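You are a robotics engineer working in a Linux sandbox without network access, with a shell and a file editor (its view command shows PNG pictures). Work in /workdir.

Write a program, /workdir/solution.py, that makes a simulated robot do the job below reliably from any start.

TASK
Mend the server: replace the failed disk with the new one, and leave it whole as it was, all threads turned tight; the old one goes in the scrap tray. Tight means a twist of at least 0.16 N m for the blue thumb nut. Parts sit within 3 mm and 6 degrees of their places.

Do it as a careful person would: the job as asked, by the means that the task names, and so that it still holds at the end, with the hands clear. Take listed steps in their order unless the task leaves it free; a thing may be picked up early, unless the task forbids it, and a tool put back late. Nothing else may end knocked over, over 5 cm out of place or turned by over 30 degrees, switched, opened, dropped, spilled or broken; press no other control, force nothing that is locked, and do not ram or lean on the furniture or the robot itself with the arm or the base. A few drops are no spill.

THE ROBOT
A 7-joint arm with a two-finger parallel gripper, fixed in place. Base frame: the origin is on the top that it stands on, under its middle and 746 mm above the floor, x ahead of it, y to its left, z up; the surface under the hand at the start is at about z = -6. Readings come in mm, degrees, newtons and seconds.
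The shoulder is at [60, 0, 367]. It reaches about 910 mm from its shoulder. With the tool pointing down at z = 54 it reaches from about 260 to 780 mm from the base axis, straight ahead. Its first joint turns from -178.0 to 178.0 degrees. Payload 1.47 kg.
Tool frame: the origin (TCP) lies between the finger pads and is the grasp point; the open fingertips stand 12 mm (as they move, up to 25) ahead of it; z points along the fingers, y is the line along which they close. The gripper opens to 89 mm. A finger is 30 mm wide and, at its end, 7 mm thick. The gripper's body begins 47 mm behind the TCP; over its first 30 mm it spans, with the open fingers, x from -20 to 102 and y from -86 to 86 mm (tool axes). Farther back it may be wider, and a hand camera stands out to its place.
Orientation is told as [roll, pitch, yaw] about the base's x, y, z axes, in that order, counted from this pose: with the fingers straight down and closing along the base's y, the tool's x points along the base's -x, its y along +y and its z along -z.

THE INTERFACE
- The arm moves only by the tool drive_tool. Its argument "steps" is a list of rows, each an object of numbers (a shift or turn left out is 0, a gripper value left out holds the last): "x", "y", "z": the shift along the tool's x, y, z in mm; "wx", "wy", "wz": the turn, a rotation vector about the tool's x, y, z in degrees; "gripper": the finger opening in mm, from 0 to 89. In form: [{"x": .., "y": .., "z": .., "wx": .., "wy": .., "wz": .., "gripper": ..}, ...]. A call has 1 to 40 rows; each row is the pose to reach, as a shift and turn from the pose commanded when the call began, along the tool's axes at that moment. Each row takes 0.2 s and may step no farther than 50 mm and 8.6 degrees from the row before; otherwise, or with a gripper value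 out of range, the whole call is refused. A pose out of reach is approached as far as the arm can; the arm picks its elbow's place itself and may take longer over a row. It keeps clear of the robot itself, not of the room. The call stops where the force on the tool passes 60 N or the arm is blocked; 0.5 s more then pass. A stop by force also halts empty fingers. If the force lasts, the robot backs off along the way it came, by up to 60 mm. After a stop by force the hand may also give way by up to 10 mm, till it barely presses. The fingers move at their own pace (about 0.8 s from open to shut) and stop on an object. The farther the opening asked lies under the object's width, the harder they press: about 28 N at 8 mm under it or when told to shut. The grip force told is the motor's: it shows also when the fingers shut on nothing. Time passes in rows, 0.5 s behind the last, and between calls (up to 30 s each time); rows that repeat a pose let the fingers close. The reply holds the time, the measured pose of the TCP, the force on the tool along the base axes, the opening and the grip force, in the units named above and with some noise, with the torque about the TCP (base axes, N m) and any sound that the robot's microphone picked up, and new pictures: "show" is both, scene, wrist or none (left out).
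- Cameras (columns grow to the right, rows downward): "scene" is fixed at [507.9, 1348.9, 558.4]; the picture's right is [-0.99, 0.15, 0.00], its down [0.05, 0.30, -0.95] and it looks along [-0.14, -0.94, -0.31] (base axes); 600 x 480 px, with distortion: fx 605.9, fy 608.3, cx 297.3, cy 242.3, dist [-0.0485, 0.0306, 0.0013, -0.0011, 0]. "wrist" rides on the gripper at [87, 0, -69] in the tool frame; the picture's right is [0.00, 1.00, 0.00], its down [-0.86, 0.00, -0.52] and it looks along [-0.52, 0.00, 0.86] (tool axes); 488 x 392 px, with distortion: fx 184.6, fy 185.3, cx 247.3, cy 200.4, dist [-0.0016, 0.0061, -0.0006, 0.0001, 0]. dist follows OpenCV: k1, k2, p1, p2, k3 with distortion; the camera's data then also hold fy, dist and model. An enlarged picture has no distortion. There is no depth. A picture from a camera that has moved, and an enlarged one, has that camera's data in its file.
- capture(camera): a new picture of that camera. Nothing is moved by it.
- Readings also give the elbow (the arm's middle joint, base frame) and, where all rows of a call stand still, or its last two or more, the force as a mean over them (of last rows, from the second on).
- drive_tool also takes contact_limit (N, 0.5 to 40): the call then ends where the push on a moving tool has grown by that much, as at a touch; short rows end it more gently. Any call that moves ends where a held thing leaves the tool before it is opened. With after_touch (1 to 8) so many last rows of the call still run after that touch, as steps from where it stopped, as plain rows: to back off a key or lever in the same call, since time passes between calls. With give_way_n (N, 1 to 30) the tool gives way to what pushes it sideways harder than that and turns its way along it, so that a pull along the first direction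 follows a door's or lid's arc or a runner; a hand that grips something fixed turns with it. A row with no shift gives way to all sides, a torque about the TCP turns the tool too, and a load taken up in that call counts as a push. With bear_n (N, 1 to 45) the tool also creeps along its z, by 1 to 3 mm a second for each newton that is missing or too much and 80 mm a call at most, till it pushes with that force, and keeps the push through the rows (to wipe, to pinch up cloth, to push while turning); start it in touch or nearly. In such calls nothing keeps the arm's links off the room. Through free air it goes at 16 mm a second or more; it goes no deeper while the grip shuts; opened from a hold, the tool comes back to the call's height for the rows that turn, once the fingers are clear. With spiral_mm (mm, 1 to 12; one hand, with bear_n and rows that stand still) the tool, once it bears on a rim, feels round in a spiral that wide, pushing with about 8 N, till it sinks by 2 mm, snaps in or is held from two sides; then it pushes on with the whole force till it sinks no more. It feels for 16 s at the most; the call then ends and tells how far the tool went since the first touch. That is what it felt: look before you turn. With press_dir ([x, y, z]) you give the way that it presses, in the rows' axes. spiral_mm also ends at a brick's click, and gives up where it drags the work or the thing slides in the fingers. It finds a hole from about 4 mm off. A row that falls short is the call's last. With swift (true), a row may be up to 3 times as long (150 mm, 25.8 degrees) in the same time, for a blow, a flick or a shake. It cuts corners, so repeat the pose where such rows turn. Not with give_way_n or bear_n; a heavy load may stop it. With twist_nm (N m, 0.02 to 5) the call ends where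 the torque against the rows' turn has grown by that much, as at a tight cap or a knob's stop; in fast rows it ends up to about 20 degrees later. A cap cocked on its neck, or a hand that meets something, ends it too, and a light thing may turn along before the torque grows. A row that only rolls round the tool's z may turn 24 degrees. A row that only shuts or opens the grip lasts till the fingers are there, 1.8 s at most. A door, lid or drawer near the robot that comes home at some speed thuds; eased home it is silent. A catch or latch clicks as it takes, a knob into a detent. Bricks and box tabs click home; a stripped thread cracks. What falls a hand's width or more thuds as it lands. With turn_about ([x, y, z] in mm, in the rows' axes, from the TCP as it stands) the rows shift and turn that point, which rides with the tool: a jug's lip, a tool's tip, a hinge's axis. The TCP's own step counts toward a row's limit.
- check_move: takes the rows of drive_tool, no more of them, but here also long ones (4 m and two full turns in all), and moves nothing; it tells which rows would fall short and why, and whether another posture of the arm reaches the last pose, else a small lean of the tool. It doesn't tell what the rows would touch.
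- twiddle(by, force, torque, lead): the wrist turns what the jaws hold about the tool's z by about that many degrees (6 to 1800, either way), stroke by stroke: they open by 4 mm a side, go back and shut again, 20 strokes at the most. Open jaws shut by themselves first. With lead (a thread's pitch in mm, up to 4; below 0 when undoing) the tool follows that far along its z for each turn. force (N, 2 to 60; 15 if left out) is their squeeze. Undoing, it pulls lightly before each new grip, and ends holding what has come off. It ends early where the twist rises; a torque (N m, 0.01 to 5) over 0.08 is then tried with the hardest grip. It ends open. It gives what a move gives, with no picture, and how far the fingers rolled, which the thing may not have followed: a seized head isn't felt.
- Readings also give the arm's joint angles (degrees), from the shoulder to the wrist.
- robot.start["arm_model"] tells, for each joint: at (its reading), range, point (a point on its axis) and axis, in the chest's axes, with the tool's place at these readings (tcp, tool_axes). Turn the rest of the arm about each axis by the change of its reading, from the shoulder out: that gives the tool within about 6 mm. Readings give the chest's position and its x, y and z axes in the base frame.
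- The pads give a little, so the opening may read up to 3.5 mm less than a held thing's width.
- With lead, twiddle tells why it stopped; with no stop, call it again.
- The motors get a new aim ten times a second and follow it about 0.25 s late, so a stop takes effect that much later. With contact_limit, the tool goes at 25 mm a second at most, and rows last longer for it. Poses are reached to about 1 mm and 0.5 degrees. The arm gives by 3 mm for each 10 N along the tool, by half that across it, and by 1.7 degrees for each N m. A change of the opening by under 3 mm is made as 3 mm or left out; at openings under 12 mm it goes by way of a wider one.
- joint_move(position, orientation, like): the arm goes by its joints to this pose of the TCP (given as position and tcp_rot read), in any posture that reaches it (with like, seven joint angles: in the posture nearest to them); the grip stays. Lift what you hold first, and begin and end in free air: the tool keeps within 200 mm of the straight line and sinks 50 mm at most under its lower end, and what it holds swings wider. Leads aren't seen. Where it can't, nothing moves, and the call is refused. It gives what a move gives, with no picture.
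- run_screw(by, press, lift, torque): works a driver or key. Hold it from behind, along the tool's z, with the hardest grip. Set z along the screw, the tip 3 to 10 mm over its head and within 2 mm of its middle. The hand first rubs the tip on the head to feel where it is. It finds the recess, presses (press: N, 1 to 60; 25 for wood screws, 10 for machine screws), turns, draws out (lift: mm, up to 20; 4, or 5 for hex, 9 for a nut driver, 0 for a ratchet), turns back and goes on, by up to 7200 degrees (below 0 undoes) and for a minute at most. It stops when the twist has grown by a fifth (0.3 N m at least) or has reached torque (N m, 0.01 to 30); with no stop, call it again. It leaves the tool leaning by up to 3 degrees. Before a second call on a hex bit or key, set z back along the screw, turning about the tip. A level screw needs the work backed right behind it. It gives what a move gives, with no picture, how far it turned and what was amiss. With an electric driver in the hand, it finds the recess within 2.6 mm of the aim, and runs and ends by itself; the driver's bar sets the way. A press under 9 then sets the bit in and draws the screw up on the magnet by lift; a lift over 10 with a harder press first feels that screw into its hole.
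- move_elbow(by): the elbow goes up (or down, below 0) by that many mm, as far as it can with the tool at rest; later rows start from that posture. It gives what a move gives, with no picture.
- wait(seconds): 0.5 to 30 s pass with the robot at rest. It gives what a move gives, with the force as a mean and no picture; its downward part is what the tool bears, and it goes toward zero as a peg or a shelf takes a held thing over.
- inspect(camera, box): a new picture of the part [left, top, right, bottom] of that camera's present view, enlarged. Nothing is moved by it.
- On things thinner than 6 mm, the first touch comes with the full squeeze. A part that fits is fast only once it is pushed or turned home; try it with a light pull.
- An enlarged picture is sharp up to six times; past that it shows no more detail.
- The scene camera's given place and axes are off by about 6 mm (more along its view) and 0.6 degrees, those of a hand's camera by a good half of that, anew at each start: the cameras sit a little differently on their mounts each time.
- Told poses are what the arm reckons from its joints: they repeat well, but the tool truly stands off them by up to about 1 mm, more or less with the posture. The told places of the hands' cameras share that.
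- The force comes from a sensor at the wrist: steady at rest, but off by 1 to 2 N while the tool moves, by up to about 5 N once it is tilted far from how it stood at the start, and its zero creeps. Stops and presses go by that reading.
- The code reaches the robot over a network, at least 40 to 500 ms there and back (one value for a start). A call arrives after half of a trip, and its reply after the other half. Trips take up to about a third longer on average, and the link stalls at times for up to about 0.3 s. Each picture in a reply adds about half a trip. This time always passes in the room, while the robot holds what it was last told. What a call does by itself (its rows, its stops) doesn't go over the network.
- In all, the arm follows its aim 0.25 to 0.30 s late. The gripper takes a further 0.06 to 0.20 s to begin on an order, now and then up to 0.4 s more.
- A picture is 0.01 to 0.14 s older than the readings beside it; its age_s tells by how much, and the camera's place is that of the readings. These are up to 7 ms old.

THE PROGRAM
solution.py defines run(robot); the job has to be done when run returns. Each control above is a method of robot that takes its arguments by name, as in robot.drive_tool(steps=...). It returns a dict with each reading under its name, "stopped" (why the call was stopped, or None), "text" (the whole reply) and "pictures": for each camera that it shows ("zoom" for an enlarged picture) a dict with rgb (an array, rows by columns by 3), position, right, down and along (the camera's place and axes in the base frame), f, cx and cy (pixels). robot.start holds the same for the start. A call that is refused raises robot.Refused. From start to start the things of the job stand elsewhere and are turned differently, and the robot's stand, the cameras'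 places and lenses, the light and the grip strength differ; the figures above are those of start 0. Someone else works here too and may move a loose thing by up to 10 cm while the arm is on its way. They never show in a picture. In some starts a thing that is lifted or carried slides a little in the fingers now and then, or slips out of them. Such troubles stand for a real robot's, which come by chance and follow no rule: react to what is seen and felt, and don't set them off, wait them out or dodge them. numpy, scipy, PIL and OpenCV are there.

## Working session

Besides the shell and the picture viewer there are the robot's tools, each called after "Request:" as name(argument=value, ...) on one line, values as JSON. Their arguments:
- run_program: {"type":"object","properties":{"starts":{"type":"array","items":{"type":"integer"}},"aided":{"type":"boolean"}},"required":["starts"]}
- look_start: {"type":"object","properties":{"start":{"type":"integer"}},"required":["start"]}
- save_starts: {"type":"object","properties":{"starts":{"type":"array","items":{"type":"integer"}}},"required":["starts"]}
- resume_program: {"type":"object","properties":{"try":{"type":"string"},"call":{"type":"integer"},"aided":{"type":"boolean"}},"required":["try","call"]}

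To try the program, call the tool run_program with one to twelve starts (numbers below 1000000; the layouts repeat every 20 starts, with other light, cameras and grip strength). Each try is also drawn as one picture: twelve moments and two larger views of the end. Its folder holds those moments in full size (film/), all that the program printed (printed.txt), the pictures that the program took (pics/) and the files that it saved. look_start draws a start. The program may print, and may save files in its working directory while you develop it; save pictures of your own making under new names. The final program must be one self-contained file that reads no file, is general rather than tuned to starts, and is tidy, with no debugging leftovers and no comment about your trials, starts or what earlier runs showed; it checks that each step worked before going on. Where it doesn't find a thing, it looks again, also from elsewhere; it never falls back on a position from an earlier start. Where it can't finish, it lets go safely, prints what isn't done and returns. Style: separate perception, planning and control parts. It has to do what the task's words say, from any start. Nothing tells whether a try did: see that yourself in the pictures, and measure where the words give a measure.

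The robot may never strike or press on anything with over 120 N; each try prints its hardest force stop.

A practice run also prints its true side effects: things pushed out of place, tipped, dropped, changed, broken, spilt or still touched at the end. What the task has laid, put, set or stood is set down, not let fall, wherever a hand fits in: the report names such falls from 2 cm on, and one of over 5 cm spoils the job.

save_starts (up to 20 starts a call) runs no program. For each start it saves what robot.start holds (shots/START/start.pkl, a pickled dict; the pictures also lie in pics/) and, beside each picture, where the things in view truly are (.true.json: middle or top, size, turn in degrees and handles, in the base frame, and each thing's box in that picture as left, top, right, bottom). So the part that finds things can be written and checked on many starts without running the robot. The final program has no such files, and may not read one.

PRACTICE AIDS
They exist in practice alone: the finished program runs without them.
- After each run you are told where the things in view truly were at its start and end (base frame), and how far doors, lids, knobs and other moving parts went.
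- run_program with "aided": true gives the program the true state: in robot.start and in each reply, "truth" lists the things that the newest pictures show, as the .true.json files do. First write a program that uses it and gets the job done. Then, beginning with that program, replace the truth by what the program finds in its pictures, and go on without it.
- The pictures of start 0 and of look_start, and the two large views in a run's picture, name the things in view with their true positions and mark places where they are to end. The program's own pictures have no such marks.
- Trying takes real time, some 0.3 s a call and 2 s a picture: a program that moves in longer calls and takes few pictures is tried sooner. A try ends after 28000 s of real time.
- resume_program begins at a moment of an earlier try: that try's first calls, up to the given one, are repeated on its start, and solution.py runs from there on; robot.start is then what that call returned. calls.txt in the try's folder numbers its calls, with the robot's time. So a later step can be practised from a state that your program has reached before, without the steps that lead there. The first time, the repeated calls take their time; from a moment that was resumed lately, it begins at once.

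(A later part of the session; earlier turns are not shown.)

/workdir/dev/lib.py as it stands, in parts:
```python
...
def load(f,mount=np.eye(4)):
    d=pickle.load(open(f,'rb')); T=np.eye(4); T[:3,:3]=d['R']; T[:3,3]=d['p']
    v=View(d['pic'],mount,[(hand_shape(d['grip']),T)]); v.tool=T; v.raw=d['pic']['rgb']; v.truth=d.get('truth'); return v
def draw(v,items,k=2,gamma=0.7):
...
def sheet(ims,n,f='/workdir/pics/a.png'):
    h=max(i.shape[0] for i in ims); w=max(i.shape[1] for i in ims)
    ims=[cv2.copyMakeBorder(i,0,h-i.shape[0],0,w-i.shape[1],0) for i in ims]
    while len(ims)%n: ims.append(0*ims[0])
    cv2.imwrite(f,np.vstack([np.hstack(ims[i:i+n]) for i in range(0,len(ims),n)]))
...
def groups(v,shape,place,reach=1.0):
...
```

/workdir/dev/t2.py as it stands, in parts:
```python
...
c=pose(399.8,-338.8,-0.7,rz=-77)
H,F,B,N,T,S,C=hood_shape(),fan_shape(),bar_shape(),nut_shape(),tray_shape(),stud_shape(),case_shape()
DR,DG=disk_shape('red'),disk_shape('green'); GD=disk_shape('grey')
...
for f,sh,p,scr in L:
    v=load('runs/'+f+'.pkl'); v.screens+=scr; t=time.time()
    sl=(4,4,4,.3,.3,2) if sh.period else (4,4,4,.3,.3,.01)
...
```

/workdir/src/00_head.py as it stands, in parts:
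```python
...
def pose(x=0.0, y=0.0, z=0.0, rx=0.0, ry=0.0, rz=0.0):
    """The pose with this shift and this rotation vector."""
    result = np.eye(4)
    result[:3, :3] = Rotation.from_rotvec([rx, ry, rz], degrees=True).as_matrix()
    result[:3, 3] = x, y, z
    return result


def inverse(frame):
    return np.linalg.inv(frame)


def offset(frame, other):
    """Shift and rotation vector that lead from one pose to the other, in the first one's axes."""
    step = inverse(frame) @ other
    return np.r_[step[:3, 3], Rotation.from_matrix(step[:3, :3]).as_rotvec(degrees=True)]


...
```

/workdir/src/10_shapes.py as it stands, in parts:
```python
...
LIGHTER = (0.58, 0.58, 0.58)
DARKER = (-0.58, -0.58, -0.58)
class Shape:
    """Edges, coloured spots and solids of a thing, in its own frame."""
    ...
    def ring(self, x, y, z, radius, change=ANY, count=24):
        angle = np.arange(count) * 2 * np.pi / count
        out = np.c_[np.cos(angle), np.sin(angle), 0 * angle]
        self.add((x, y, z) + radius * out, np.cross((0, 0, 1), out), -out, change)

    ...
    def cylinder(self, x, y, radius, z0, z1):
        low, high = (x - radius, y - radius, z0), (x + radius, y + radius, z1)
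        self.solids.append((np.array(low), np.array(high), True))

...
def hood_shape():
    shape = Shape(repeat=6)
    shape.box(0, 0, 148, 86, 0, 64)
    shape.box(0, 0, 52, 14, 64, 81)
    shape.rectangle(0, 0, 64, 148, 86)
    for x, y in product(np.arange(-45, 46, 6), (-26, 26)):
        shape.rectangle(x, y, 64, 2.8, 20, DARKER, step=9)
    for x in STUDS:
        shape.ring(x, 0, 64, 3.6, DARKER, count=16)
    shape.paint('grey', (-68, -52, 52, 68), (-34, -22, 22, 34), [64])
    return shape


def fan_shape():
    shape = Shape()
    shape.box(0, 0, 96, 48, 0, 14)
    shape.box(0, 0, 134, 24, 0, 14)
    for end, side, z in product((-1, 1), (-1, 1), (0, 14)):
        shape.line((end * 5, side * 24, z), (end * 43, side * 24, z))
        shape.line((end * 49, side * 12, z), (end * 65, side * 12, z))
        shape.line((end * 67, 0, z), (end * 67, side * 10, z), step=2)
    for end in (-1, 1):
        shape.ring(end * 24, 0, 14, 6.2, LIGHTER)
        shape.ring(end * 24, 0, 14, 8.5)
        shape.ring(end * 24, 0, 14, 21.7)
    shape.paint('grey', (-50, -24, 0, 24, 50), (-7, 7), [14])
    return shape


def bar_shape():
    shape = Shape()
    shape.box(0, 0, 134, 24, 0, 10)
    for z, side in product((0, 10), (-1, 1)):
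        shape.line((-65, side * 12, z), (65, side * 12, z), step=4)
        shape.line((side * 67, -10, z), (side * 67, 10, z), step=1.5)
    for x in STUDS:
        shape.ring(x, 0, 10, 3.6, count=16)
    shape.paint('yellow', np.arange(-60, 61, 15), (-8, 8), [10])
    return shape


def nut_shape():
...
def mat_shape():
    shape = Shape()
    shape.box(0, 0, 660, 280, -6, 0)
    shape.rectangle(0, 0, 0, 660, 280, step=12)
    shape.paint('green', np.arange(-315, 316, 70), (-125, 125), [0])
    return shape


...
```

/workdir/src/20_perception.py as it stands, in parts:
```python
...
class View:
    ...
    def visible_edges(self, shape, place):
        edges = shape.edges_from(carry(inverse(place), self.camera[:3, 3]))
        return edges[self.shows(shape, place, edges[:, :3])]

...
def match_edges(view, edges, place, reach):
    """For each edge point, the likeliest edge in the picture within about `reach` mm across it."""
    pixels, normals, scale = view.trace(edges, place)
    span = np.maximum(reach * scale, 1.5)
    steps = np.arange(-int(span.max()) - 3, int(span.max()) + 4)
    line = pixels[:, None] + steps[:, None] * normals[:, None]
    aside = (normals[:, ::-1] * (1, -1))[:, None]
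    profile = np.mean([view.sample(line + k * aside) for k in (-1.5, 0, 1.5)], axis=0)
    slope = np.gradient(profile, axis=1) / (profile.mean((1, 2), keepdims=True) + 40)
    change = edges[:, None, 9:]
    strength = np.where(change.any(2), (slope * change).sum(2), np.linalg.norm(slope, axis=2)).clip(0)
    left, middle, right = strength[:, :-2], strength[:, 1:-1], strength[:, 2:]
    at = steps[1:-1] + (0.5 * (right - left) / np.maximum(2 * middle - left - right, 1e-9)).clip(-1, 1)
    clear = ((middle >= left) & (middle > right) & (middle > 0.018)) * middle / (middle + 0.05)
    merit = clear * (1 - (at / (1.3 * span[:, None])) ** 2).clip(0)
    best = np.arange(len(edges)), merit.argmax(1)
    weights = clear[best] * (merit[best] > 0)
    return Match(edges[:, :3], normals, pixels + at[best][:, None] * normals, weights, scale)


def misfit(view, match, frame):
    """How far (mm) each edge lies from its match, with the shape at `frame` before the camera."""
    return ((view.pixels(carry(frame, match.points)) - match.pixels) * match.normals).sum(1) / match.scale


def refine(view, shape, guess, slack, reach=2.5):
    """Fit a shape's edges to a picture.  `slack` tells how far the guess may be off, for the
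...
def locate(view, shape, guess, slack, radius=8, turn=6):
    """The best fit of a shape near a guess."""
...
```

View /workdir/pics/a.png

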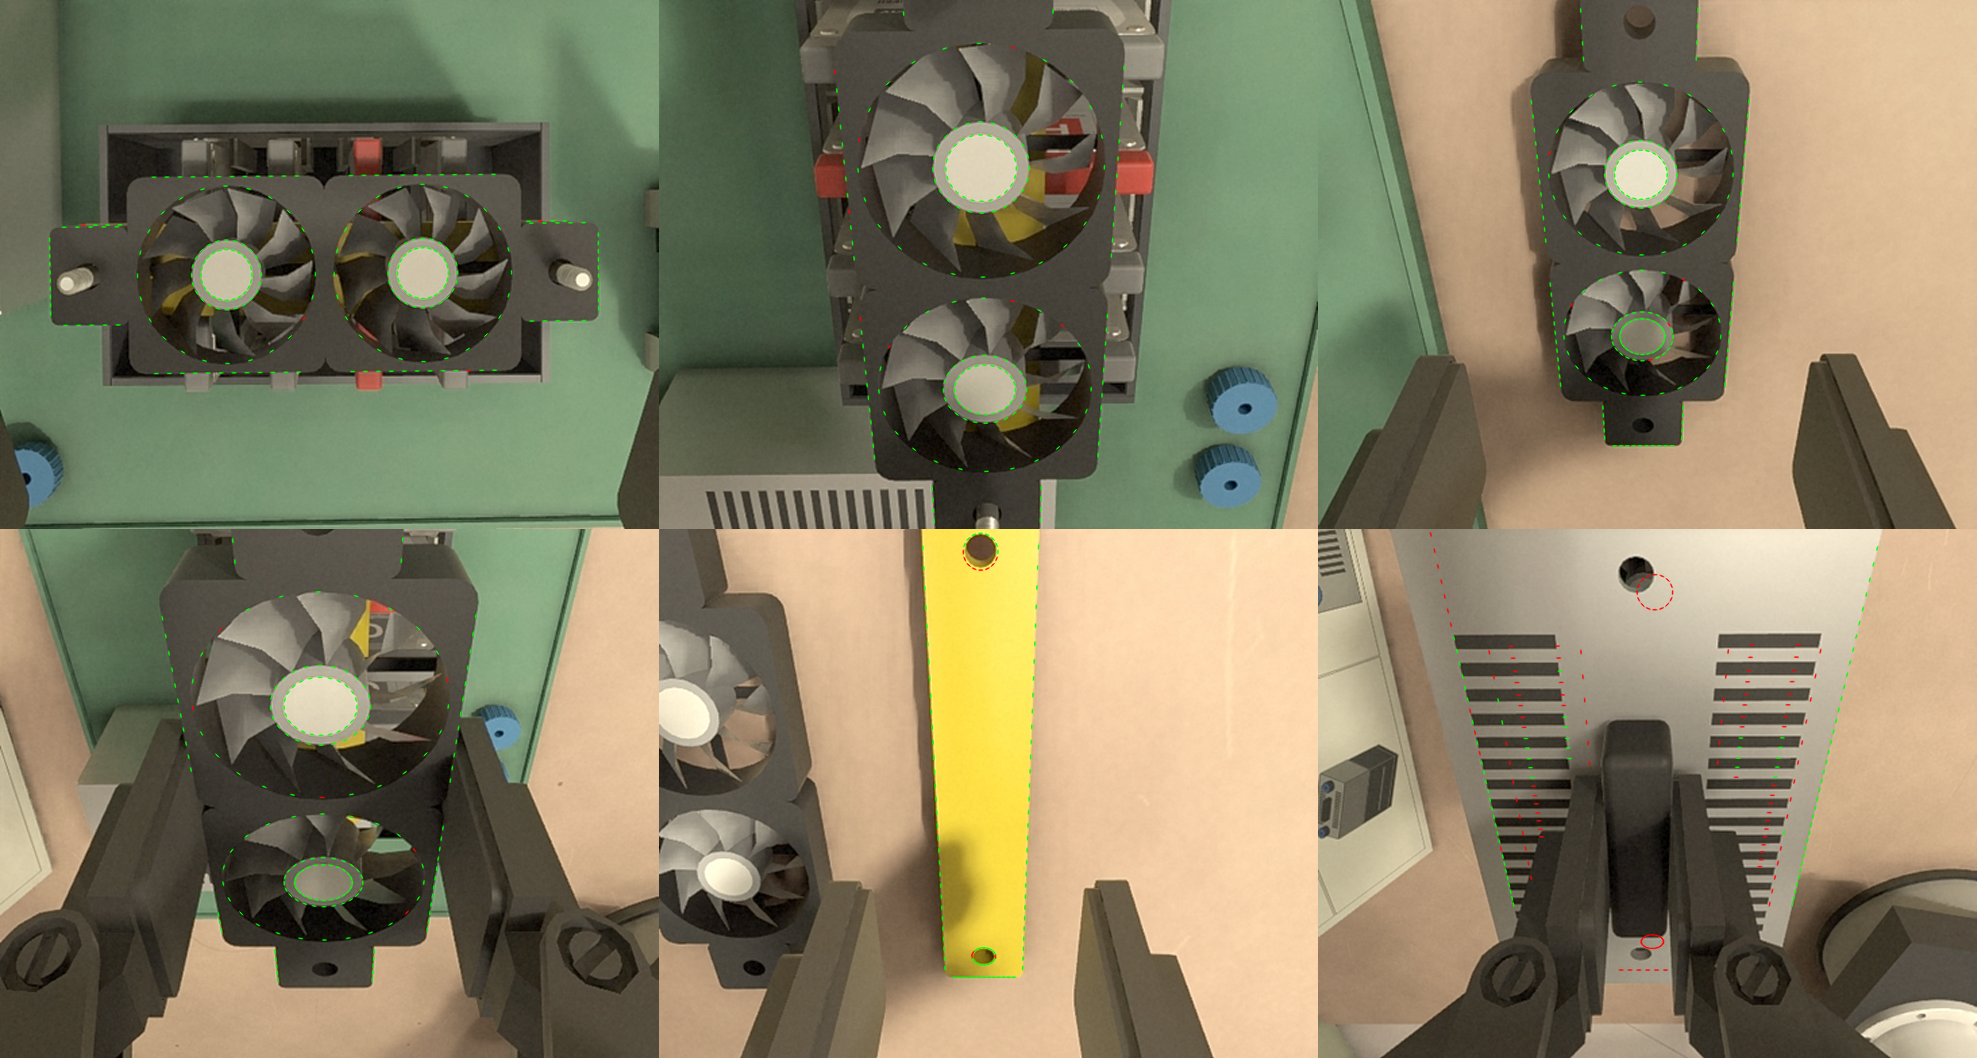

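```bash
cd /workdir && python3 - <<'E'
s=open('src/10_shapes.py').read()
s=s.replace('64, 3.6, DARKER','64, 3.25, DARKER').replace('10, 3.6, count','10, 3.25, count').replace('14, 6.2, LIGHTER','14, 6.3, LIGHTER').replace('14, 8.5)','14, 8.45)').replace('''14, 21.7)
''','''14, 21.85)
        shape.ring(end * 58, 0, 14, 3.25, count=16)
''')
open('src/10_shapes.py','w').write(s)
s=open('dev/t2.py').read()
s=s.replace("v=load('runs/'+f+'.pkl');","v=load('runs/'+f+'.pkl',M);").replace("ims=[]","ims=[]\nv=load('runs/008_start1/fan2.pkl'); M=pose(*(v.told[:3,:3].T@c[:3,:3]@[-5.6,-1.2,-7.5])); print(M[:3,3])").replace("]}[sys","""],
'c':[('008_start1/hood2',H,pose(z=179),[]),('007_start1/h',T,pose(255,-8,0),cs),('010_start1/w',T,pose(255,-8,0),[]),('009_start1/d3',DR,pose(12,60,194,rz=90),[]),('007_start1/h',mat_shape(),pose(0,10,0),cs),('009_start1/b1',B,pose(z=167),[])]}[sys""")
open('dev/t2.py','w').write(s)
E
python3 dev/t2.py c; cp pics/a.png pics/b.png; python3 dev/t2.py b
```

```text
[1.2  0.95 9.31]
008_start1/hood2 [-0.44  1.17  0.64 -0.03 -0.08  0.67] 1.0 0.19
      [-58.  -0.  64.] r3.2 16 found 1.00 outward -0.05 +- 0.04
      [58. -0. 64.] r3.2 16 found 1.00 outward -0.01 +- 0.10
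007_start1/h [-5.96 -2.21  5.7  -0.63  1.51  0.36] 0.67 0.08
      [  0. -70.  30.] r51.0 26 found 1.00 outward -0.01 +- 0.39
      [-53.   0.  30.] r68.0 35 found 1.00 outward -0.32 +- 0.73
      [ 0. 70. 30.] r51.0 26 found 1.00 outward 0.02 +- 0.95
      [53.  0. 30.] r68.0 35 found 0.97 outward -0.26 +- 0.44
      [ -0. -66.  30.] r44.9 12 found 1.00 outward 0.49 +- 0.28
      [-49.   0.  30.] r61.9 16 found 0.44 outward 0.48 +- 1.70
      [-0. 66. 30.] r44.9 12 found 0.50 outward 1.19 +- 0.60
      [49.  0. 30.] r61.9 16 found 0.38 outward 2.85 +- 0.07
      [  0. -70.   0.] r48.9 13 found 1.00 outward -0.56 +- 0.57
      [-53.   0.   0.] r65.9 17 found 0.88 outward 0.57 +- 1.61
010_start1/w [-0.17 -0.    0.65  0.24  0.06  0.67] 0.84 0.11
      [-53.   0.  30.] r68.0 23 found 1.00 outward -0.01 +- 0.02
      [53.  0. 30.] r68.0 23 found 1.00 outward -0.03 +- 0.03
      [-49.   0.  30.] r61.9 11 found 0.64 outward 0.64 +- 0.61
      [49.  0. 30.] r61.9 11 found 1.00 outward 0.10 +- 0.04
009_start1/d3 [-1.17 -0.    0.56  0.   -0.    0.32] 1.0 0.03
      [3.5 0.  0. ] r31.5 22 found 1.00 outward 0.00 +- 0.01
007_start1/h [ 4.03 -0.87 -1.08 -0.24  0.49  0.09] 0.38 0.09
      [   0. -140.    0.] r324.0 53 found 0.94 outward -0.19 +- 1.01
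      [-330.    0.    0.] r133.9 21 found 0.95 outward 0.04 +- 0.41
      [  0. 140.   0.] r324.0 55 found 0.71 outward -0.95 +- 1.57
      [330.   0.   0.] r133.9 22 found 0.59 outward 0.51 +- 0.99
009_start1/b1 [-0.04  0.37 -0.29 -0.04 -0.15  0.57] 1.0 0.1
      [  0. -12.  10.] r63.0 30 found 1.00 outward 0.01 +- 0.14
      [-67.  -0.  10.] r9.2 13 found 1.00 outward -0.02 +- 0.07
      [ 0. 12. 10.] r63.0 20 found 1.00 outward 0.00 +- 0.04
      [-58.  -0.  10.] r3.2 16 found 1.00 outward -0.05 +- 0.04
[1.2  0.95 9.31]
009_start1/d0 [-0.82  0.73 -0.82  0.14  0.18  0.33] 0.96 0.1
      [ -3.5   0.  107.7] r31.5 22 found 1.00 outward -0.01 +- 0.24
      [  0.  -35.  107.7] r2.2 6 found 1.00 outward 0.05 +- 0.01
      [  3.5 -35.   68. ] r35.5 7 found 1.00 outward 0.00 +- 0.31
      [  3.5   0.  107.7] r31.5 22 found 1.00 outward 0.05 +- 0.03
      [  0.   35.  107.7] r2.2 6 found 1.00 outward 0.03 +- 0.01
      [  3.5   0.  100. ] r30.0 11 found 1.00 outward -0.27 +- 0.08
      [ 3.5 35.  68. ] r35.5 7 found 1.00 outward 0.04 +- 0.10
010_start1/n0 [-0.86 -0.01 -2.74  0.09 -0.12  0.67] 0.92 0.09
      [ -3.5   0.  107.7] r31.5 22 found 1.00 outward -0.08 +- 0.26
      [  0.  -35.  107.7] r2.2 6 found 1.00 outward 0.03 +- 0.01
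      [  3.5 -35.   68. ] r35.5 15 found 1.00 outward -0.02 +- 0.22
      [  3.5   0.  107.7] r31.5 22 found 1.00 outward -0.02 +- 0.04
      [  0.   35.  107.7] r2.2 6 found 1.00 outward -0.13 +- 0.04
      [  3.5   0.  100. ] r30.0 11 found 1.00 outward -0.05 +- 0.10
      [3.5 0.  0. ] r31.5 22 found 0.91 outward -0.01 +- 0.33
      [ 3.5 35.  68. ] r35.5 15 found 1.00 outward 0.07 +- 0.10
007_start1/nutdown [-0.4  -1.85  2.62  0.16 -0.03  0.  ] 0.96 0.05
      [-0. -0. 14.] r12.1 48 found 1.00 outward 0.05 +- 0.11
      [0. 0. 0.] r12.1 19 found 0.95 outward -0.20 +- 0.41
      [-0.  0. 14.] r2.8 16 found 1.00 outward 0.00 +- 0.01
007_start1/stud [ -0.25  -8.01 -14.21   0.18   0.03   0.  ] 0.98 0.04
      [ -0.  -0. 160.] r1.7 16 found 1.00 outward -0.05 +- 0.12
      [  0.    0.  158.7] r3.0 20 found 0.95 outward -0.13 +- 0.22
008_start1/fan1 [ 0.92  0.16  0.18  0.15 -0.27  0.31] 0.84 0.15
      [-58.  -0. 160.] r1.7 16 found 1.00 outward -0.25 +- 0.18
      [-58.    0.  158.7] r3.0 20 found 0.90 outward -0.49 +- 0.35
      [ 58.  -0. 160.] r1.7 16 found 1.00 outward -0.21 +- 0.18
      [ 58.    0.  158.7] r3.0 20 found 0.90 outward -0.45 +- 0.56
      [  0. -43.  84.] r72.0 28 found 1.00 outward -0.00 +- 0.04
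      [-74.   0.  84.] r41.0 13 found 1.00 outward -0.08 +- 0.07
      [ 0. 43. 84.] r72.0 37 found 1.00 outward -0.00 +- 0.04
      [74.  0. 84.] r41.0 13 found 1.00 outward -0.04 +- 0.07
010_start1/n1 [ 0.23  0.37  3.85 -0.01 -0.03  0.64] 1.0 0.03
      [  3.5 -35.   68. ] r35.5 8 found 1.00 outward 0.00 +- 0.03
      [3.5 0.  0. ] r31.5 22 found 1.00 outward -0.00 +- 0.01
      [ 3.5 35.  68. ] r35.5 8 found 1.00 outward 0.01 +- 0.02
```

View /workdir/pics/a.png

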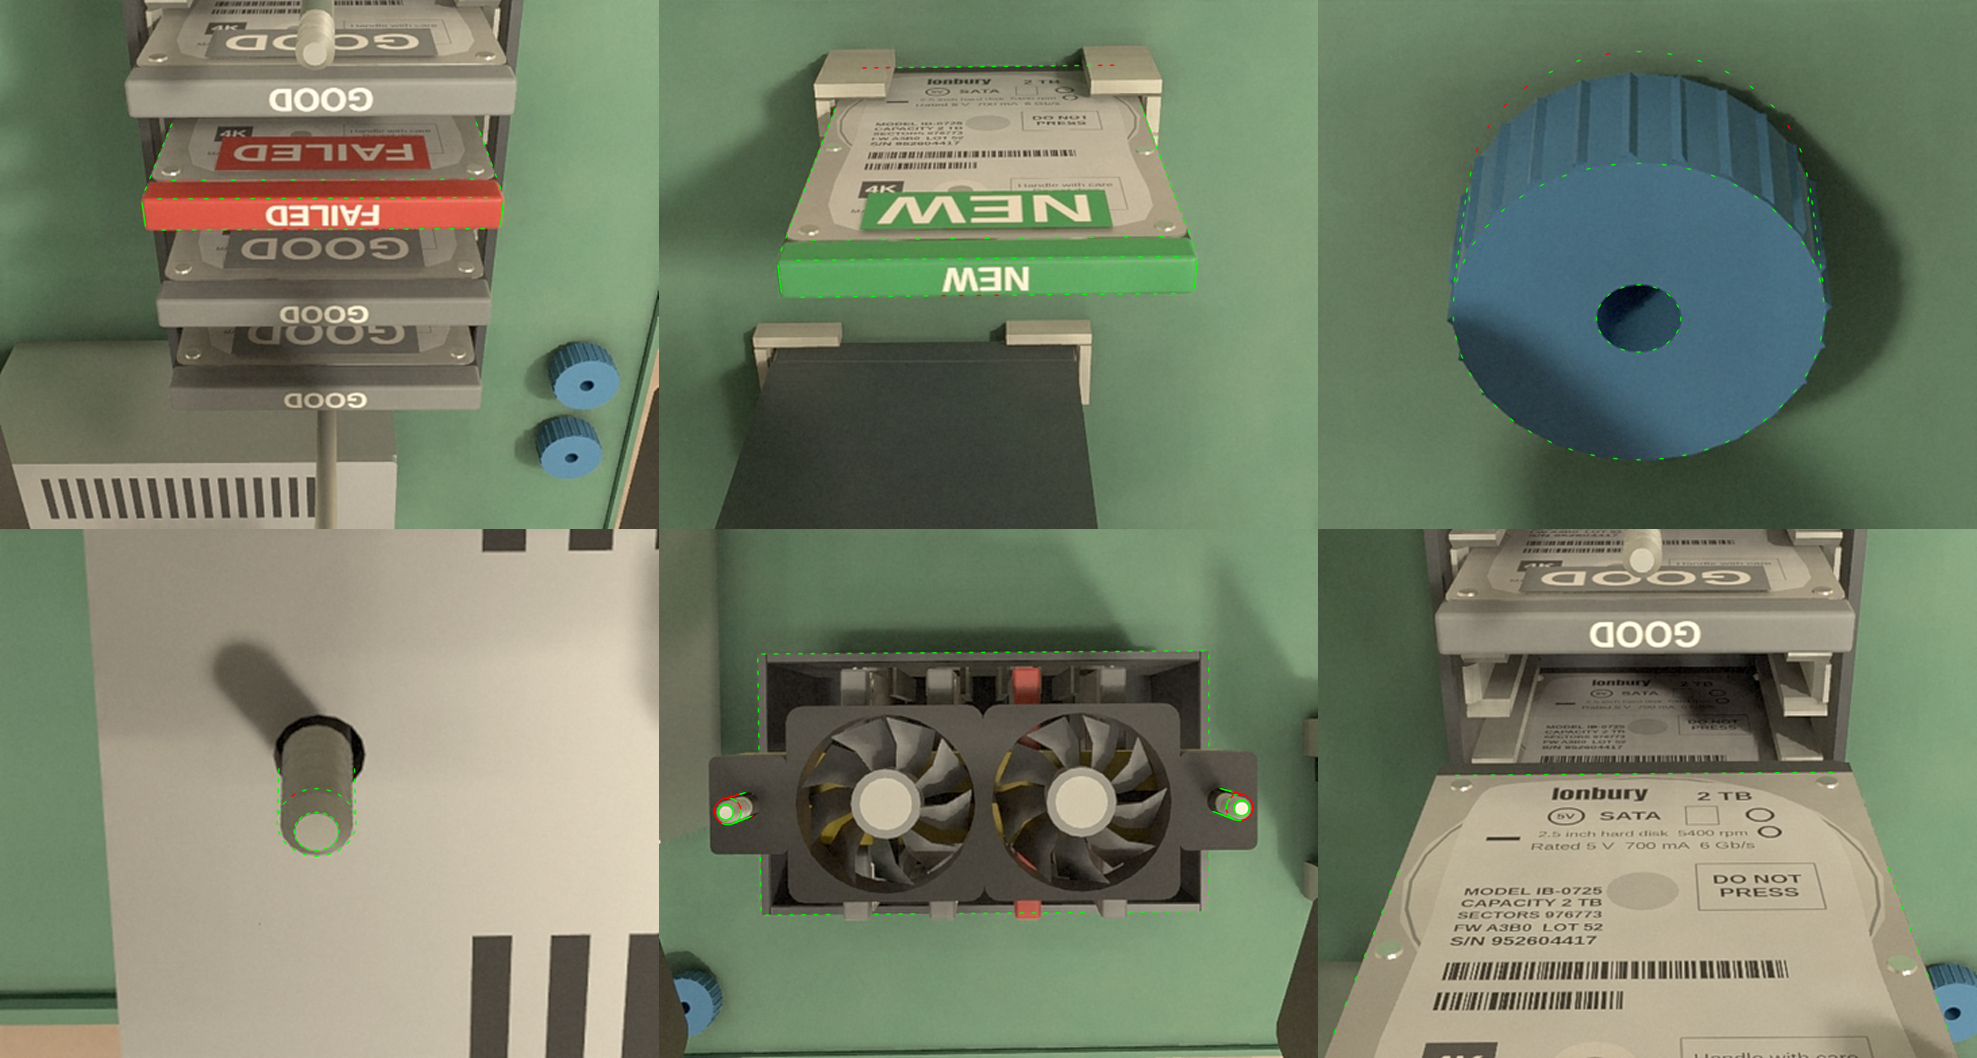

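View /workdir/pics/b.png

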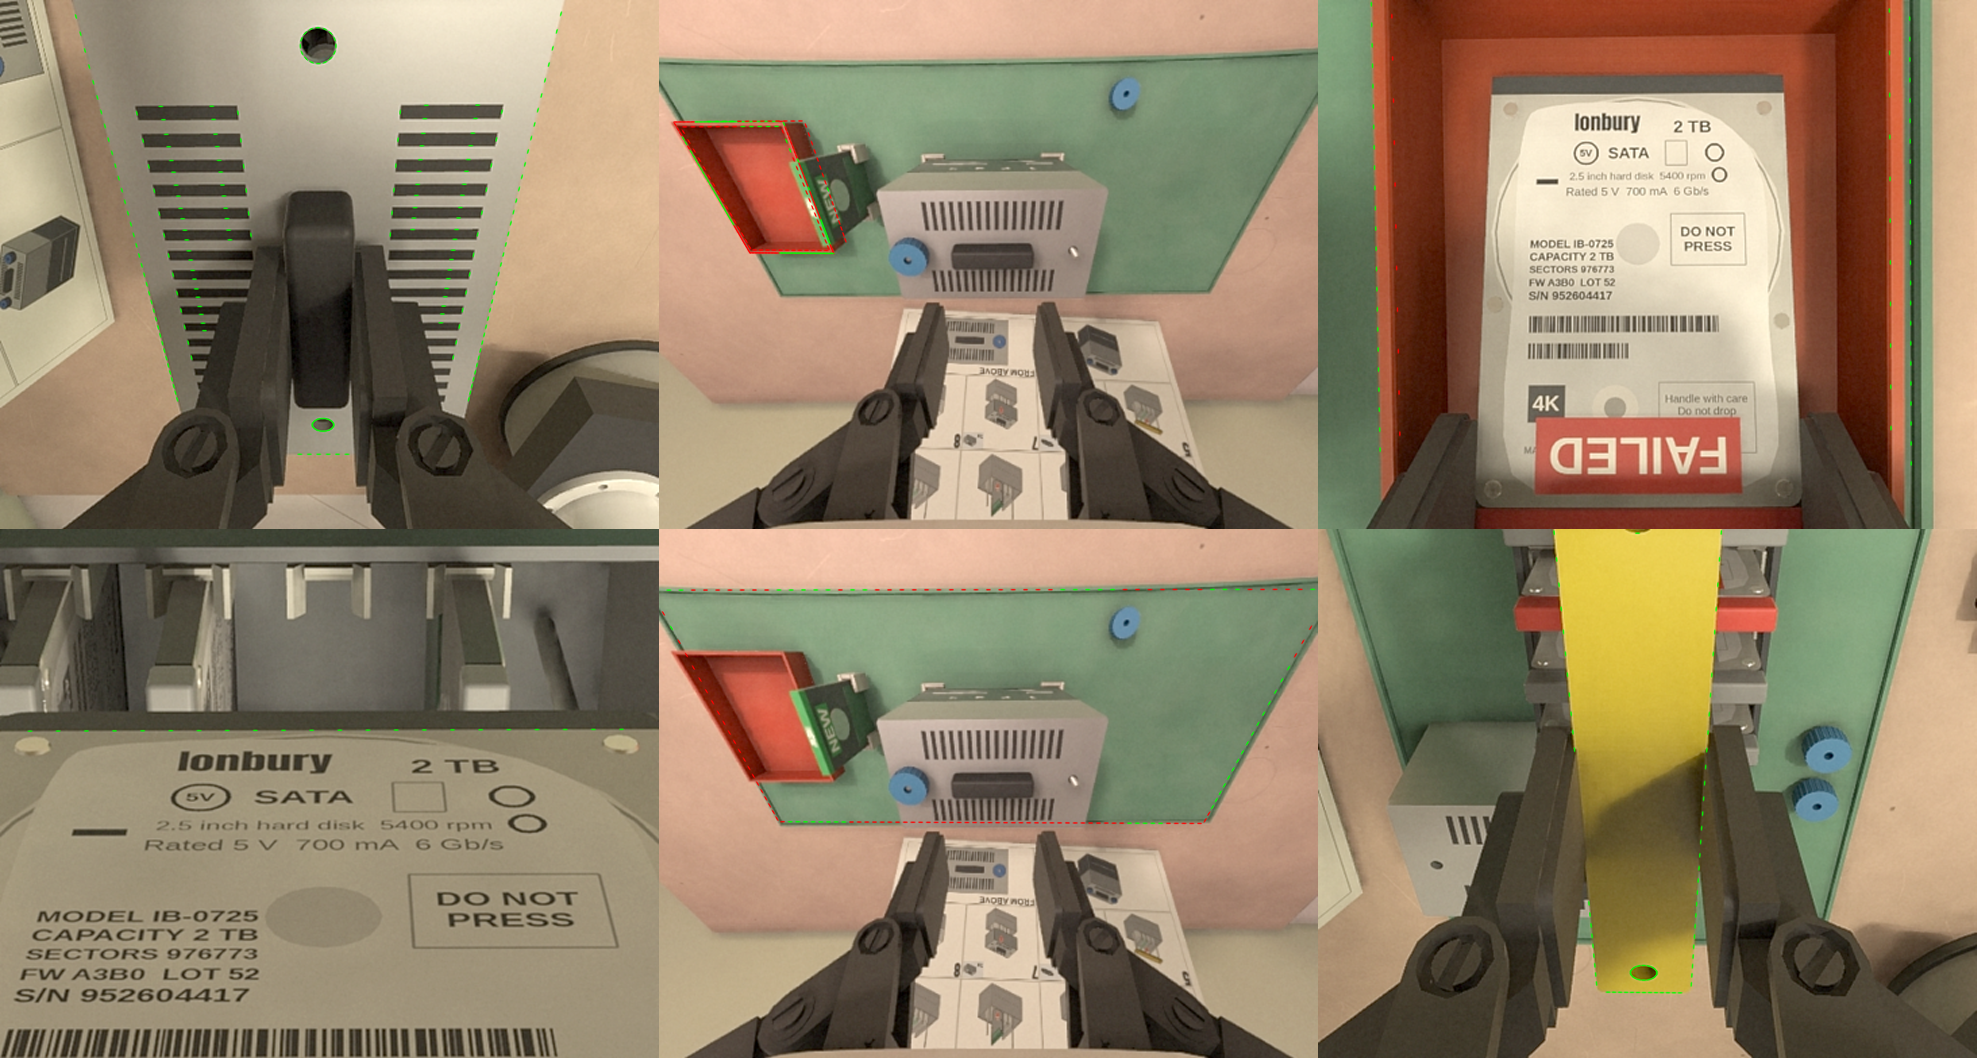

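```bash
cd /workdir && python3 - <<'E'
s=open('src/20_perception.py').read()
s=s.replace('''    clear = ((middle >= left) & (middle > right) & (middle > 0.018)) * middle / (middle + 0.05)
''','''    sharp = np.linalg.norm(slope - cv2.blur(slope, (13, 1)), axis=2)[:, 1:-1] > 0.012    # unlike a shadow's
    clear = ((middle >= left) & (middle > right) & (middle > 0.018) & sharp) * middle / (middle + 0.05)
''')
s+='''def calibrate(views, shape, places):
    """How the hand camera truly sits on its mount, from views of one thing that stood still.
    Gives the correction, the thing's pose and the misfit that is left (mm)."""
    matches = [match_edges(view, view.visible_edges(shape, place), place, 0.6)
               for view, place in zip(views, places)]

    def errors(change):
        mount, place = pose(*change[:6]), places[-1] @ pose(*change[6:])
        return np.concatenate([misfit(view, match, inverse(view.told @ mount) @ place) * np.sqrt(match.weights)
                               for view, match in zip(views, matches)] + [change[:3] / 8, change[3:6]])

    best = least_squares(errors, np.zeros(12))
    return pose(*best.x[:6]), places[-1] @ pose(*best.x[6:]), np.std(best.fun)


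'''
open('src/20_perception.py','w').write(s)
E
cat > dev/t3.py <<'E'
exec(open('/workdir/dev/lib.py').read())
C={2:pose(501,-157.3,5,rz=-179),4:pose(401,-303.3,3,rz=-59),5:pose(538,-179,0,rz=-171)}
H=hood_shape(); N=nut_shape(); ims=[]
def nut(r=12.1,z0=3,rh=2.75):
    shape = Shape(period=0); shape.cylinder(0, 0, r, z0, 14); shape.ring(0, 0, 14, r, count=48); shape.ring(0, 0, z0, r, count=36); shape.ring(0, 0, 14, rh, count=16); return shape
def stud(r=2.6,rt=1.45,ch=1.1):
    shape = Shape(period=0); shape.cylinder(0, 0, r, 0, 160-ch); shape.ring(0,0,160,rt,count=16); shape.ring(0,0,160-ch,r,count=20); shape.posts.append((0,0,r,150,158)); return shape
N=nut(); S=stud()
for s,c in C.items():
    V=[];P=[]
    for i in range(5):
        v=load(f'runs/014_start{s}/c{i}.pkl'); v.screens+=[(N,c@pose(x,0,148)) for x in STUDS]
        f=max([locate(v,H,c@pose(z=84+dz),(5,5,5,1,1,2),12,3) for dz in(-4,4)],key=lambda f:f.support); V.append(v);P.append(f.pose)
    for sub in ([0,1,2,3],[1,2,3,4],[0,1,3],[0,1,2,3,4]):
        M,h,e=calibrate([V[i] for i in sub],H,[P[i] for i in sub]); print(s,sub,offset(np.eye(4),M),offset(c@pose(z=148),h@pose(z=64)),round(e,3))
    pickle.dump((M,h),open(f'dev/cal{s}.pkl','wb'))
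    for i in range(5):
        v=load(f'runs/014_start{s}/c{i}.pkl',M); hh=refine(v,H,h,(2,2,2,1,1,1),1).pose
        for x in (58,):
            f=refine(v,N,hh@pose(x,0,64),(3,3,3,.1,.1,.01)); print('  nut',i,offset(hh@pose(x,0,64),f.pose)[:3],round(f.support,2))
            if i==1: groups(v,N,f.pose,2)
    for n in ('nut','end'):
      if s!=5:
        v=load(f'runs/014_start{s}/{n}.pkl',M)
        if n=='nut':
            f=refine(v,S,h@pose(58,0,-84),(3,3,.1,.1,.1,.01)); print('  stud',offset(h@pose(58,0,-84),f.pose)[:3],f.support); groups(v,S,f.pose)
            g=v.tool@pose(z=27,rx=180); g=max([refine(v,N,g@pose(z=dz),(2,1,3,1,3,.01)) for dz in (-3,0,3)],key=lambda f:f.support); print('  held',offset(v.tool@pose(rx=180),g.pose),g.support); groups(v,N,g.pose,2)
            ims.append(draw(v,[(S,f.pose),(N,g.pose)],1.5))
        else:
            f=refine(v,N,h@pose(58,0,64),(3,3,.1,.1,.1,.01)); print('  end',offset(h@pose(58,0,64),f.pose)[:3],f.support); groups(v,N,f.pose,2); ims.append(draw(v,[(N,f.pose)],1.5))
sheet(ims,2)
E
python3 dev/t3.py
```

```text
2 [0, 1, 2, 3] [-2.51 -4.79 -2.18  0.22  0.04  0.33] [ 0.32  0.35  1.36  0.07 -0.01 -0.27] 0.07
2 [1, 2, 3, 4] [-2.6  -4.83 -2.32  0.18  0.07  0.2 ] [ 0.3   0.35  1.51  0.07 -0.03 -0.14] 0.068
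2 [0, 1, 3] [-2.43 -4.78 -2.23  0.22  0.02  0.34] [ 0.33  0.33  1.4   0.08  0.01 -0.28] 0.072
2 [0, 1, 2, 3, 4] [-2.46 -4.59 -2.3   0.25  0.02  0.29] [ 0.32  0.34  1.51  0.07  0.01 -0.24] 0.07
  nut 0 [-2.8  -0.06  7.5 ] 0.89
  nut 1 [-1.72  2.49  4.36] 0.98
      [-0. -0. 14.] r12.1 48 found 1.00 outward 0.04 +- 0.24
      [0. 0. 3.] r12.1 18 found 1.00 outward -0.05 +- 0.15
      [-0.  0. 14.] r2.8 16 found 1.00 outward -0.10 +- 0.11
  nut 2 [-4.21 -0.11  4.74] 0.94
  nut 3 [-1.68 -2.82  5.06] 0.98
  nut 4 [-1.61 -0.6   5.89] 0.91
  stud [ 0.01 -0.6  -0.01] 0.9565217391304348
      [ -0.   0. 160.] r1.4 16 found 1.00 outward 0.03 +- 0.07
      [ -0.    0.  158.9] r2.6 20 found 0.90 outward -0.07 +- 0.23
  held [  2.2    0.   -26.41   0.04   0.16   0.  ] 1.0
      [-0. -0. 14.] r12.1 42 found 1.00 outward 0.02 +- 0.24
      [0. 0. 3.] r12.1 16 found 1.00 outward -0.01 +- 0.29
      [-0.  0. 14.] r2.8 16 found 1.00 outward 0.00 +- 0.02
  end [-0.51 -0.36  0.08] 0.9390243902439024
      [-0. -0. 14.] r12.1 48 found 1.00 outward 0.27 +- 0.15
      [0. 0. 3.] r12.1 18 found 1.00 outward 0.33 +- 0.27
      [-0.  0. 14.] r2.8 16 found 1.00 outward 0.04 +- 0.11
4 [0, 1, 2, 3] [-1.76 -1.3   2.94 -0.08 -0.08 -0.38] [-0.62  0.74  0.82  0.16 -0.03  0.63] 0.091
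4 [1, 2, 3, 4] [-2.63 -1.16  2.62 -0.09  0.2  -0.41] [-0.54  0.72  1.23  0.13  0.04  0.73] 0.124
4 [0, 1, 3] [-1.61 -1.59  3.33 -0.12 -0.12 -0.35] [-0.56  0.79  0.39  0.2  -0.01  0.59] 0.057
4 [0, 1, 2, 3, 4] [-2.12 -0.86  2.69  0.01  0.03 -0.11] [-0.56  0.7   1.13  0.11 -0.02  0.38] 0.119
  nut 0 [-0.46  0.08  7.2 ] 1.0
  nut 1 [-1.62  2.33  3.74] 0.98
      [-0. -0. 14.] r12.1 48 found 1.00 outward 0.03 +- 0.19
      [0. 0. 3.] r12.1 18 found 1.00 outward -0.04 +- 0.46
      [-0.  0. 14.] r2.8 16 found 1.00 outward -0.07 +- 0.07
  nut 2 [0.97 0.05 4.32] 0.97
  nut 3 [-1.66 -2.51  4.09] 0.99
  nut 4 [-1.71 -0.5   5.51] 0.91
  stud [ 0.2  -1.22 -0.01] 0.9782608695652174
      [ -0.   0. 160.] r1.4 16 found 1.00 outward 0.03 +- 0.05
      [ -0.    0.  158.9] r2.6 20 found 0.95 outward -0.05 +- 0.19
  held [  1.51   0.35 -26.77  -0.1    0.45   0.  ] 1.0
      [-0. -0. 14.] r12.1 43 found 1.00 outward 0.01 +- 0.15
      [0. 0. 3.] r12.1 16 found 1.00 outward -0.01 +- 0.23
      [-0.  0. 14.] r2.8 16 found 1.00 outward -0.00 +- 0.02
  end [ 0.12 -0.91  0.09] 0.9878048780487805
      [-0. -0. 14.] r12.1 48 found 1.00 outward 0.29 +- 0.20
      [0. 0. 3.] r12.1 18 found 1.00 outward 0.22 +- 0.37
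      [-0.  0. 14.] r2.8 16 found 1.00 outward 0.05 +- 0.15
5 [0, 1, 2, 3] [ 3.16  0.69 -0.05  0.2  -0.18  0.32] [-0.12  0.17  1.35 -0.09 -0.02 -0.2 ] 0.106
5 [1, 2, 3, 4] [ 3.25  0.6  -0.4   0.11 -0.2   0.17] [-0.16  0.16  1.77 -0.1  -0.05 -0.06] 0.109
5 [0, 1, 3] [ 3.37  0.81 -0.18  0.22 -0.23  0.39] [-0.11  0.09  1.49 -0.15 -0.02 -0.28] 0.09
5 [0, 1, 2, 3, 4] [ 3.31  1.18 -0.33  0.29 -0.23  0.23] [-0.13  0.14  1.74 -0.11  0.02 -0.13] 0.113
  nut 0 [-2.57  0.04  7.41] 0.88
  nut 1 [-1.47  2.19  4.43] 0.95
      [-0. -0. 14.] r12.1 48 found 1.00 outward 0.07 +- 0.26
      [0. 0. 3.] r12.1 18 found 1.00 outward -0.09 +- 0.59
      [-0.  0. 14.] r2.8 16 found 1.00 outward -0.24 +- 0.35
  nut 2 [-4.57  0.1   5.56] 0.92
  nut 3 [-1.76 -2.55  5.16] 0.95
  nut 4 [-1.77 -0.42  6.03] 0.94
```

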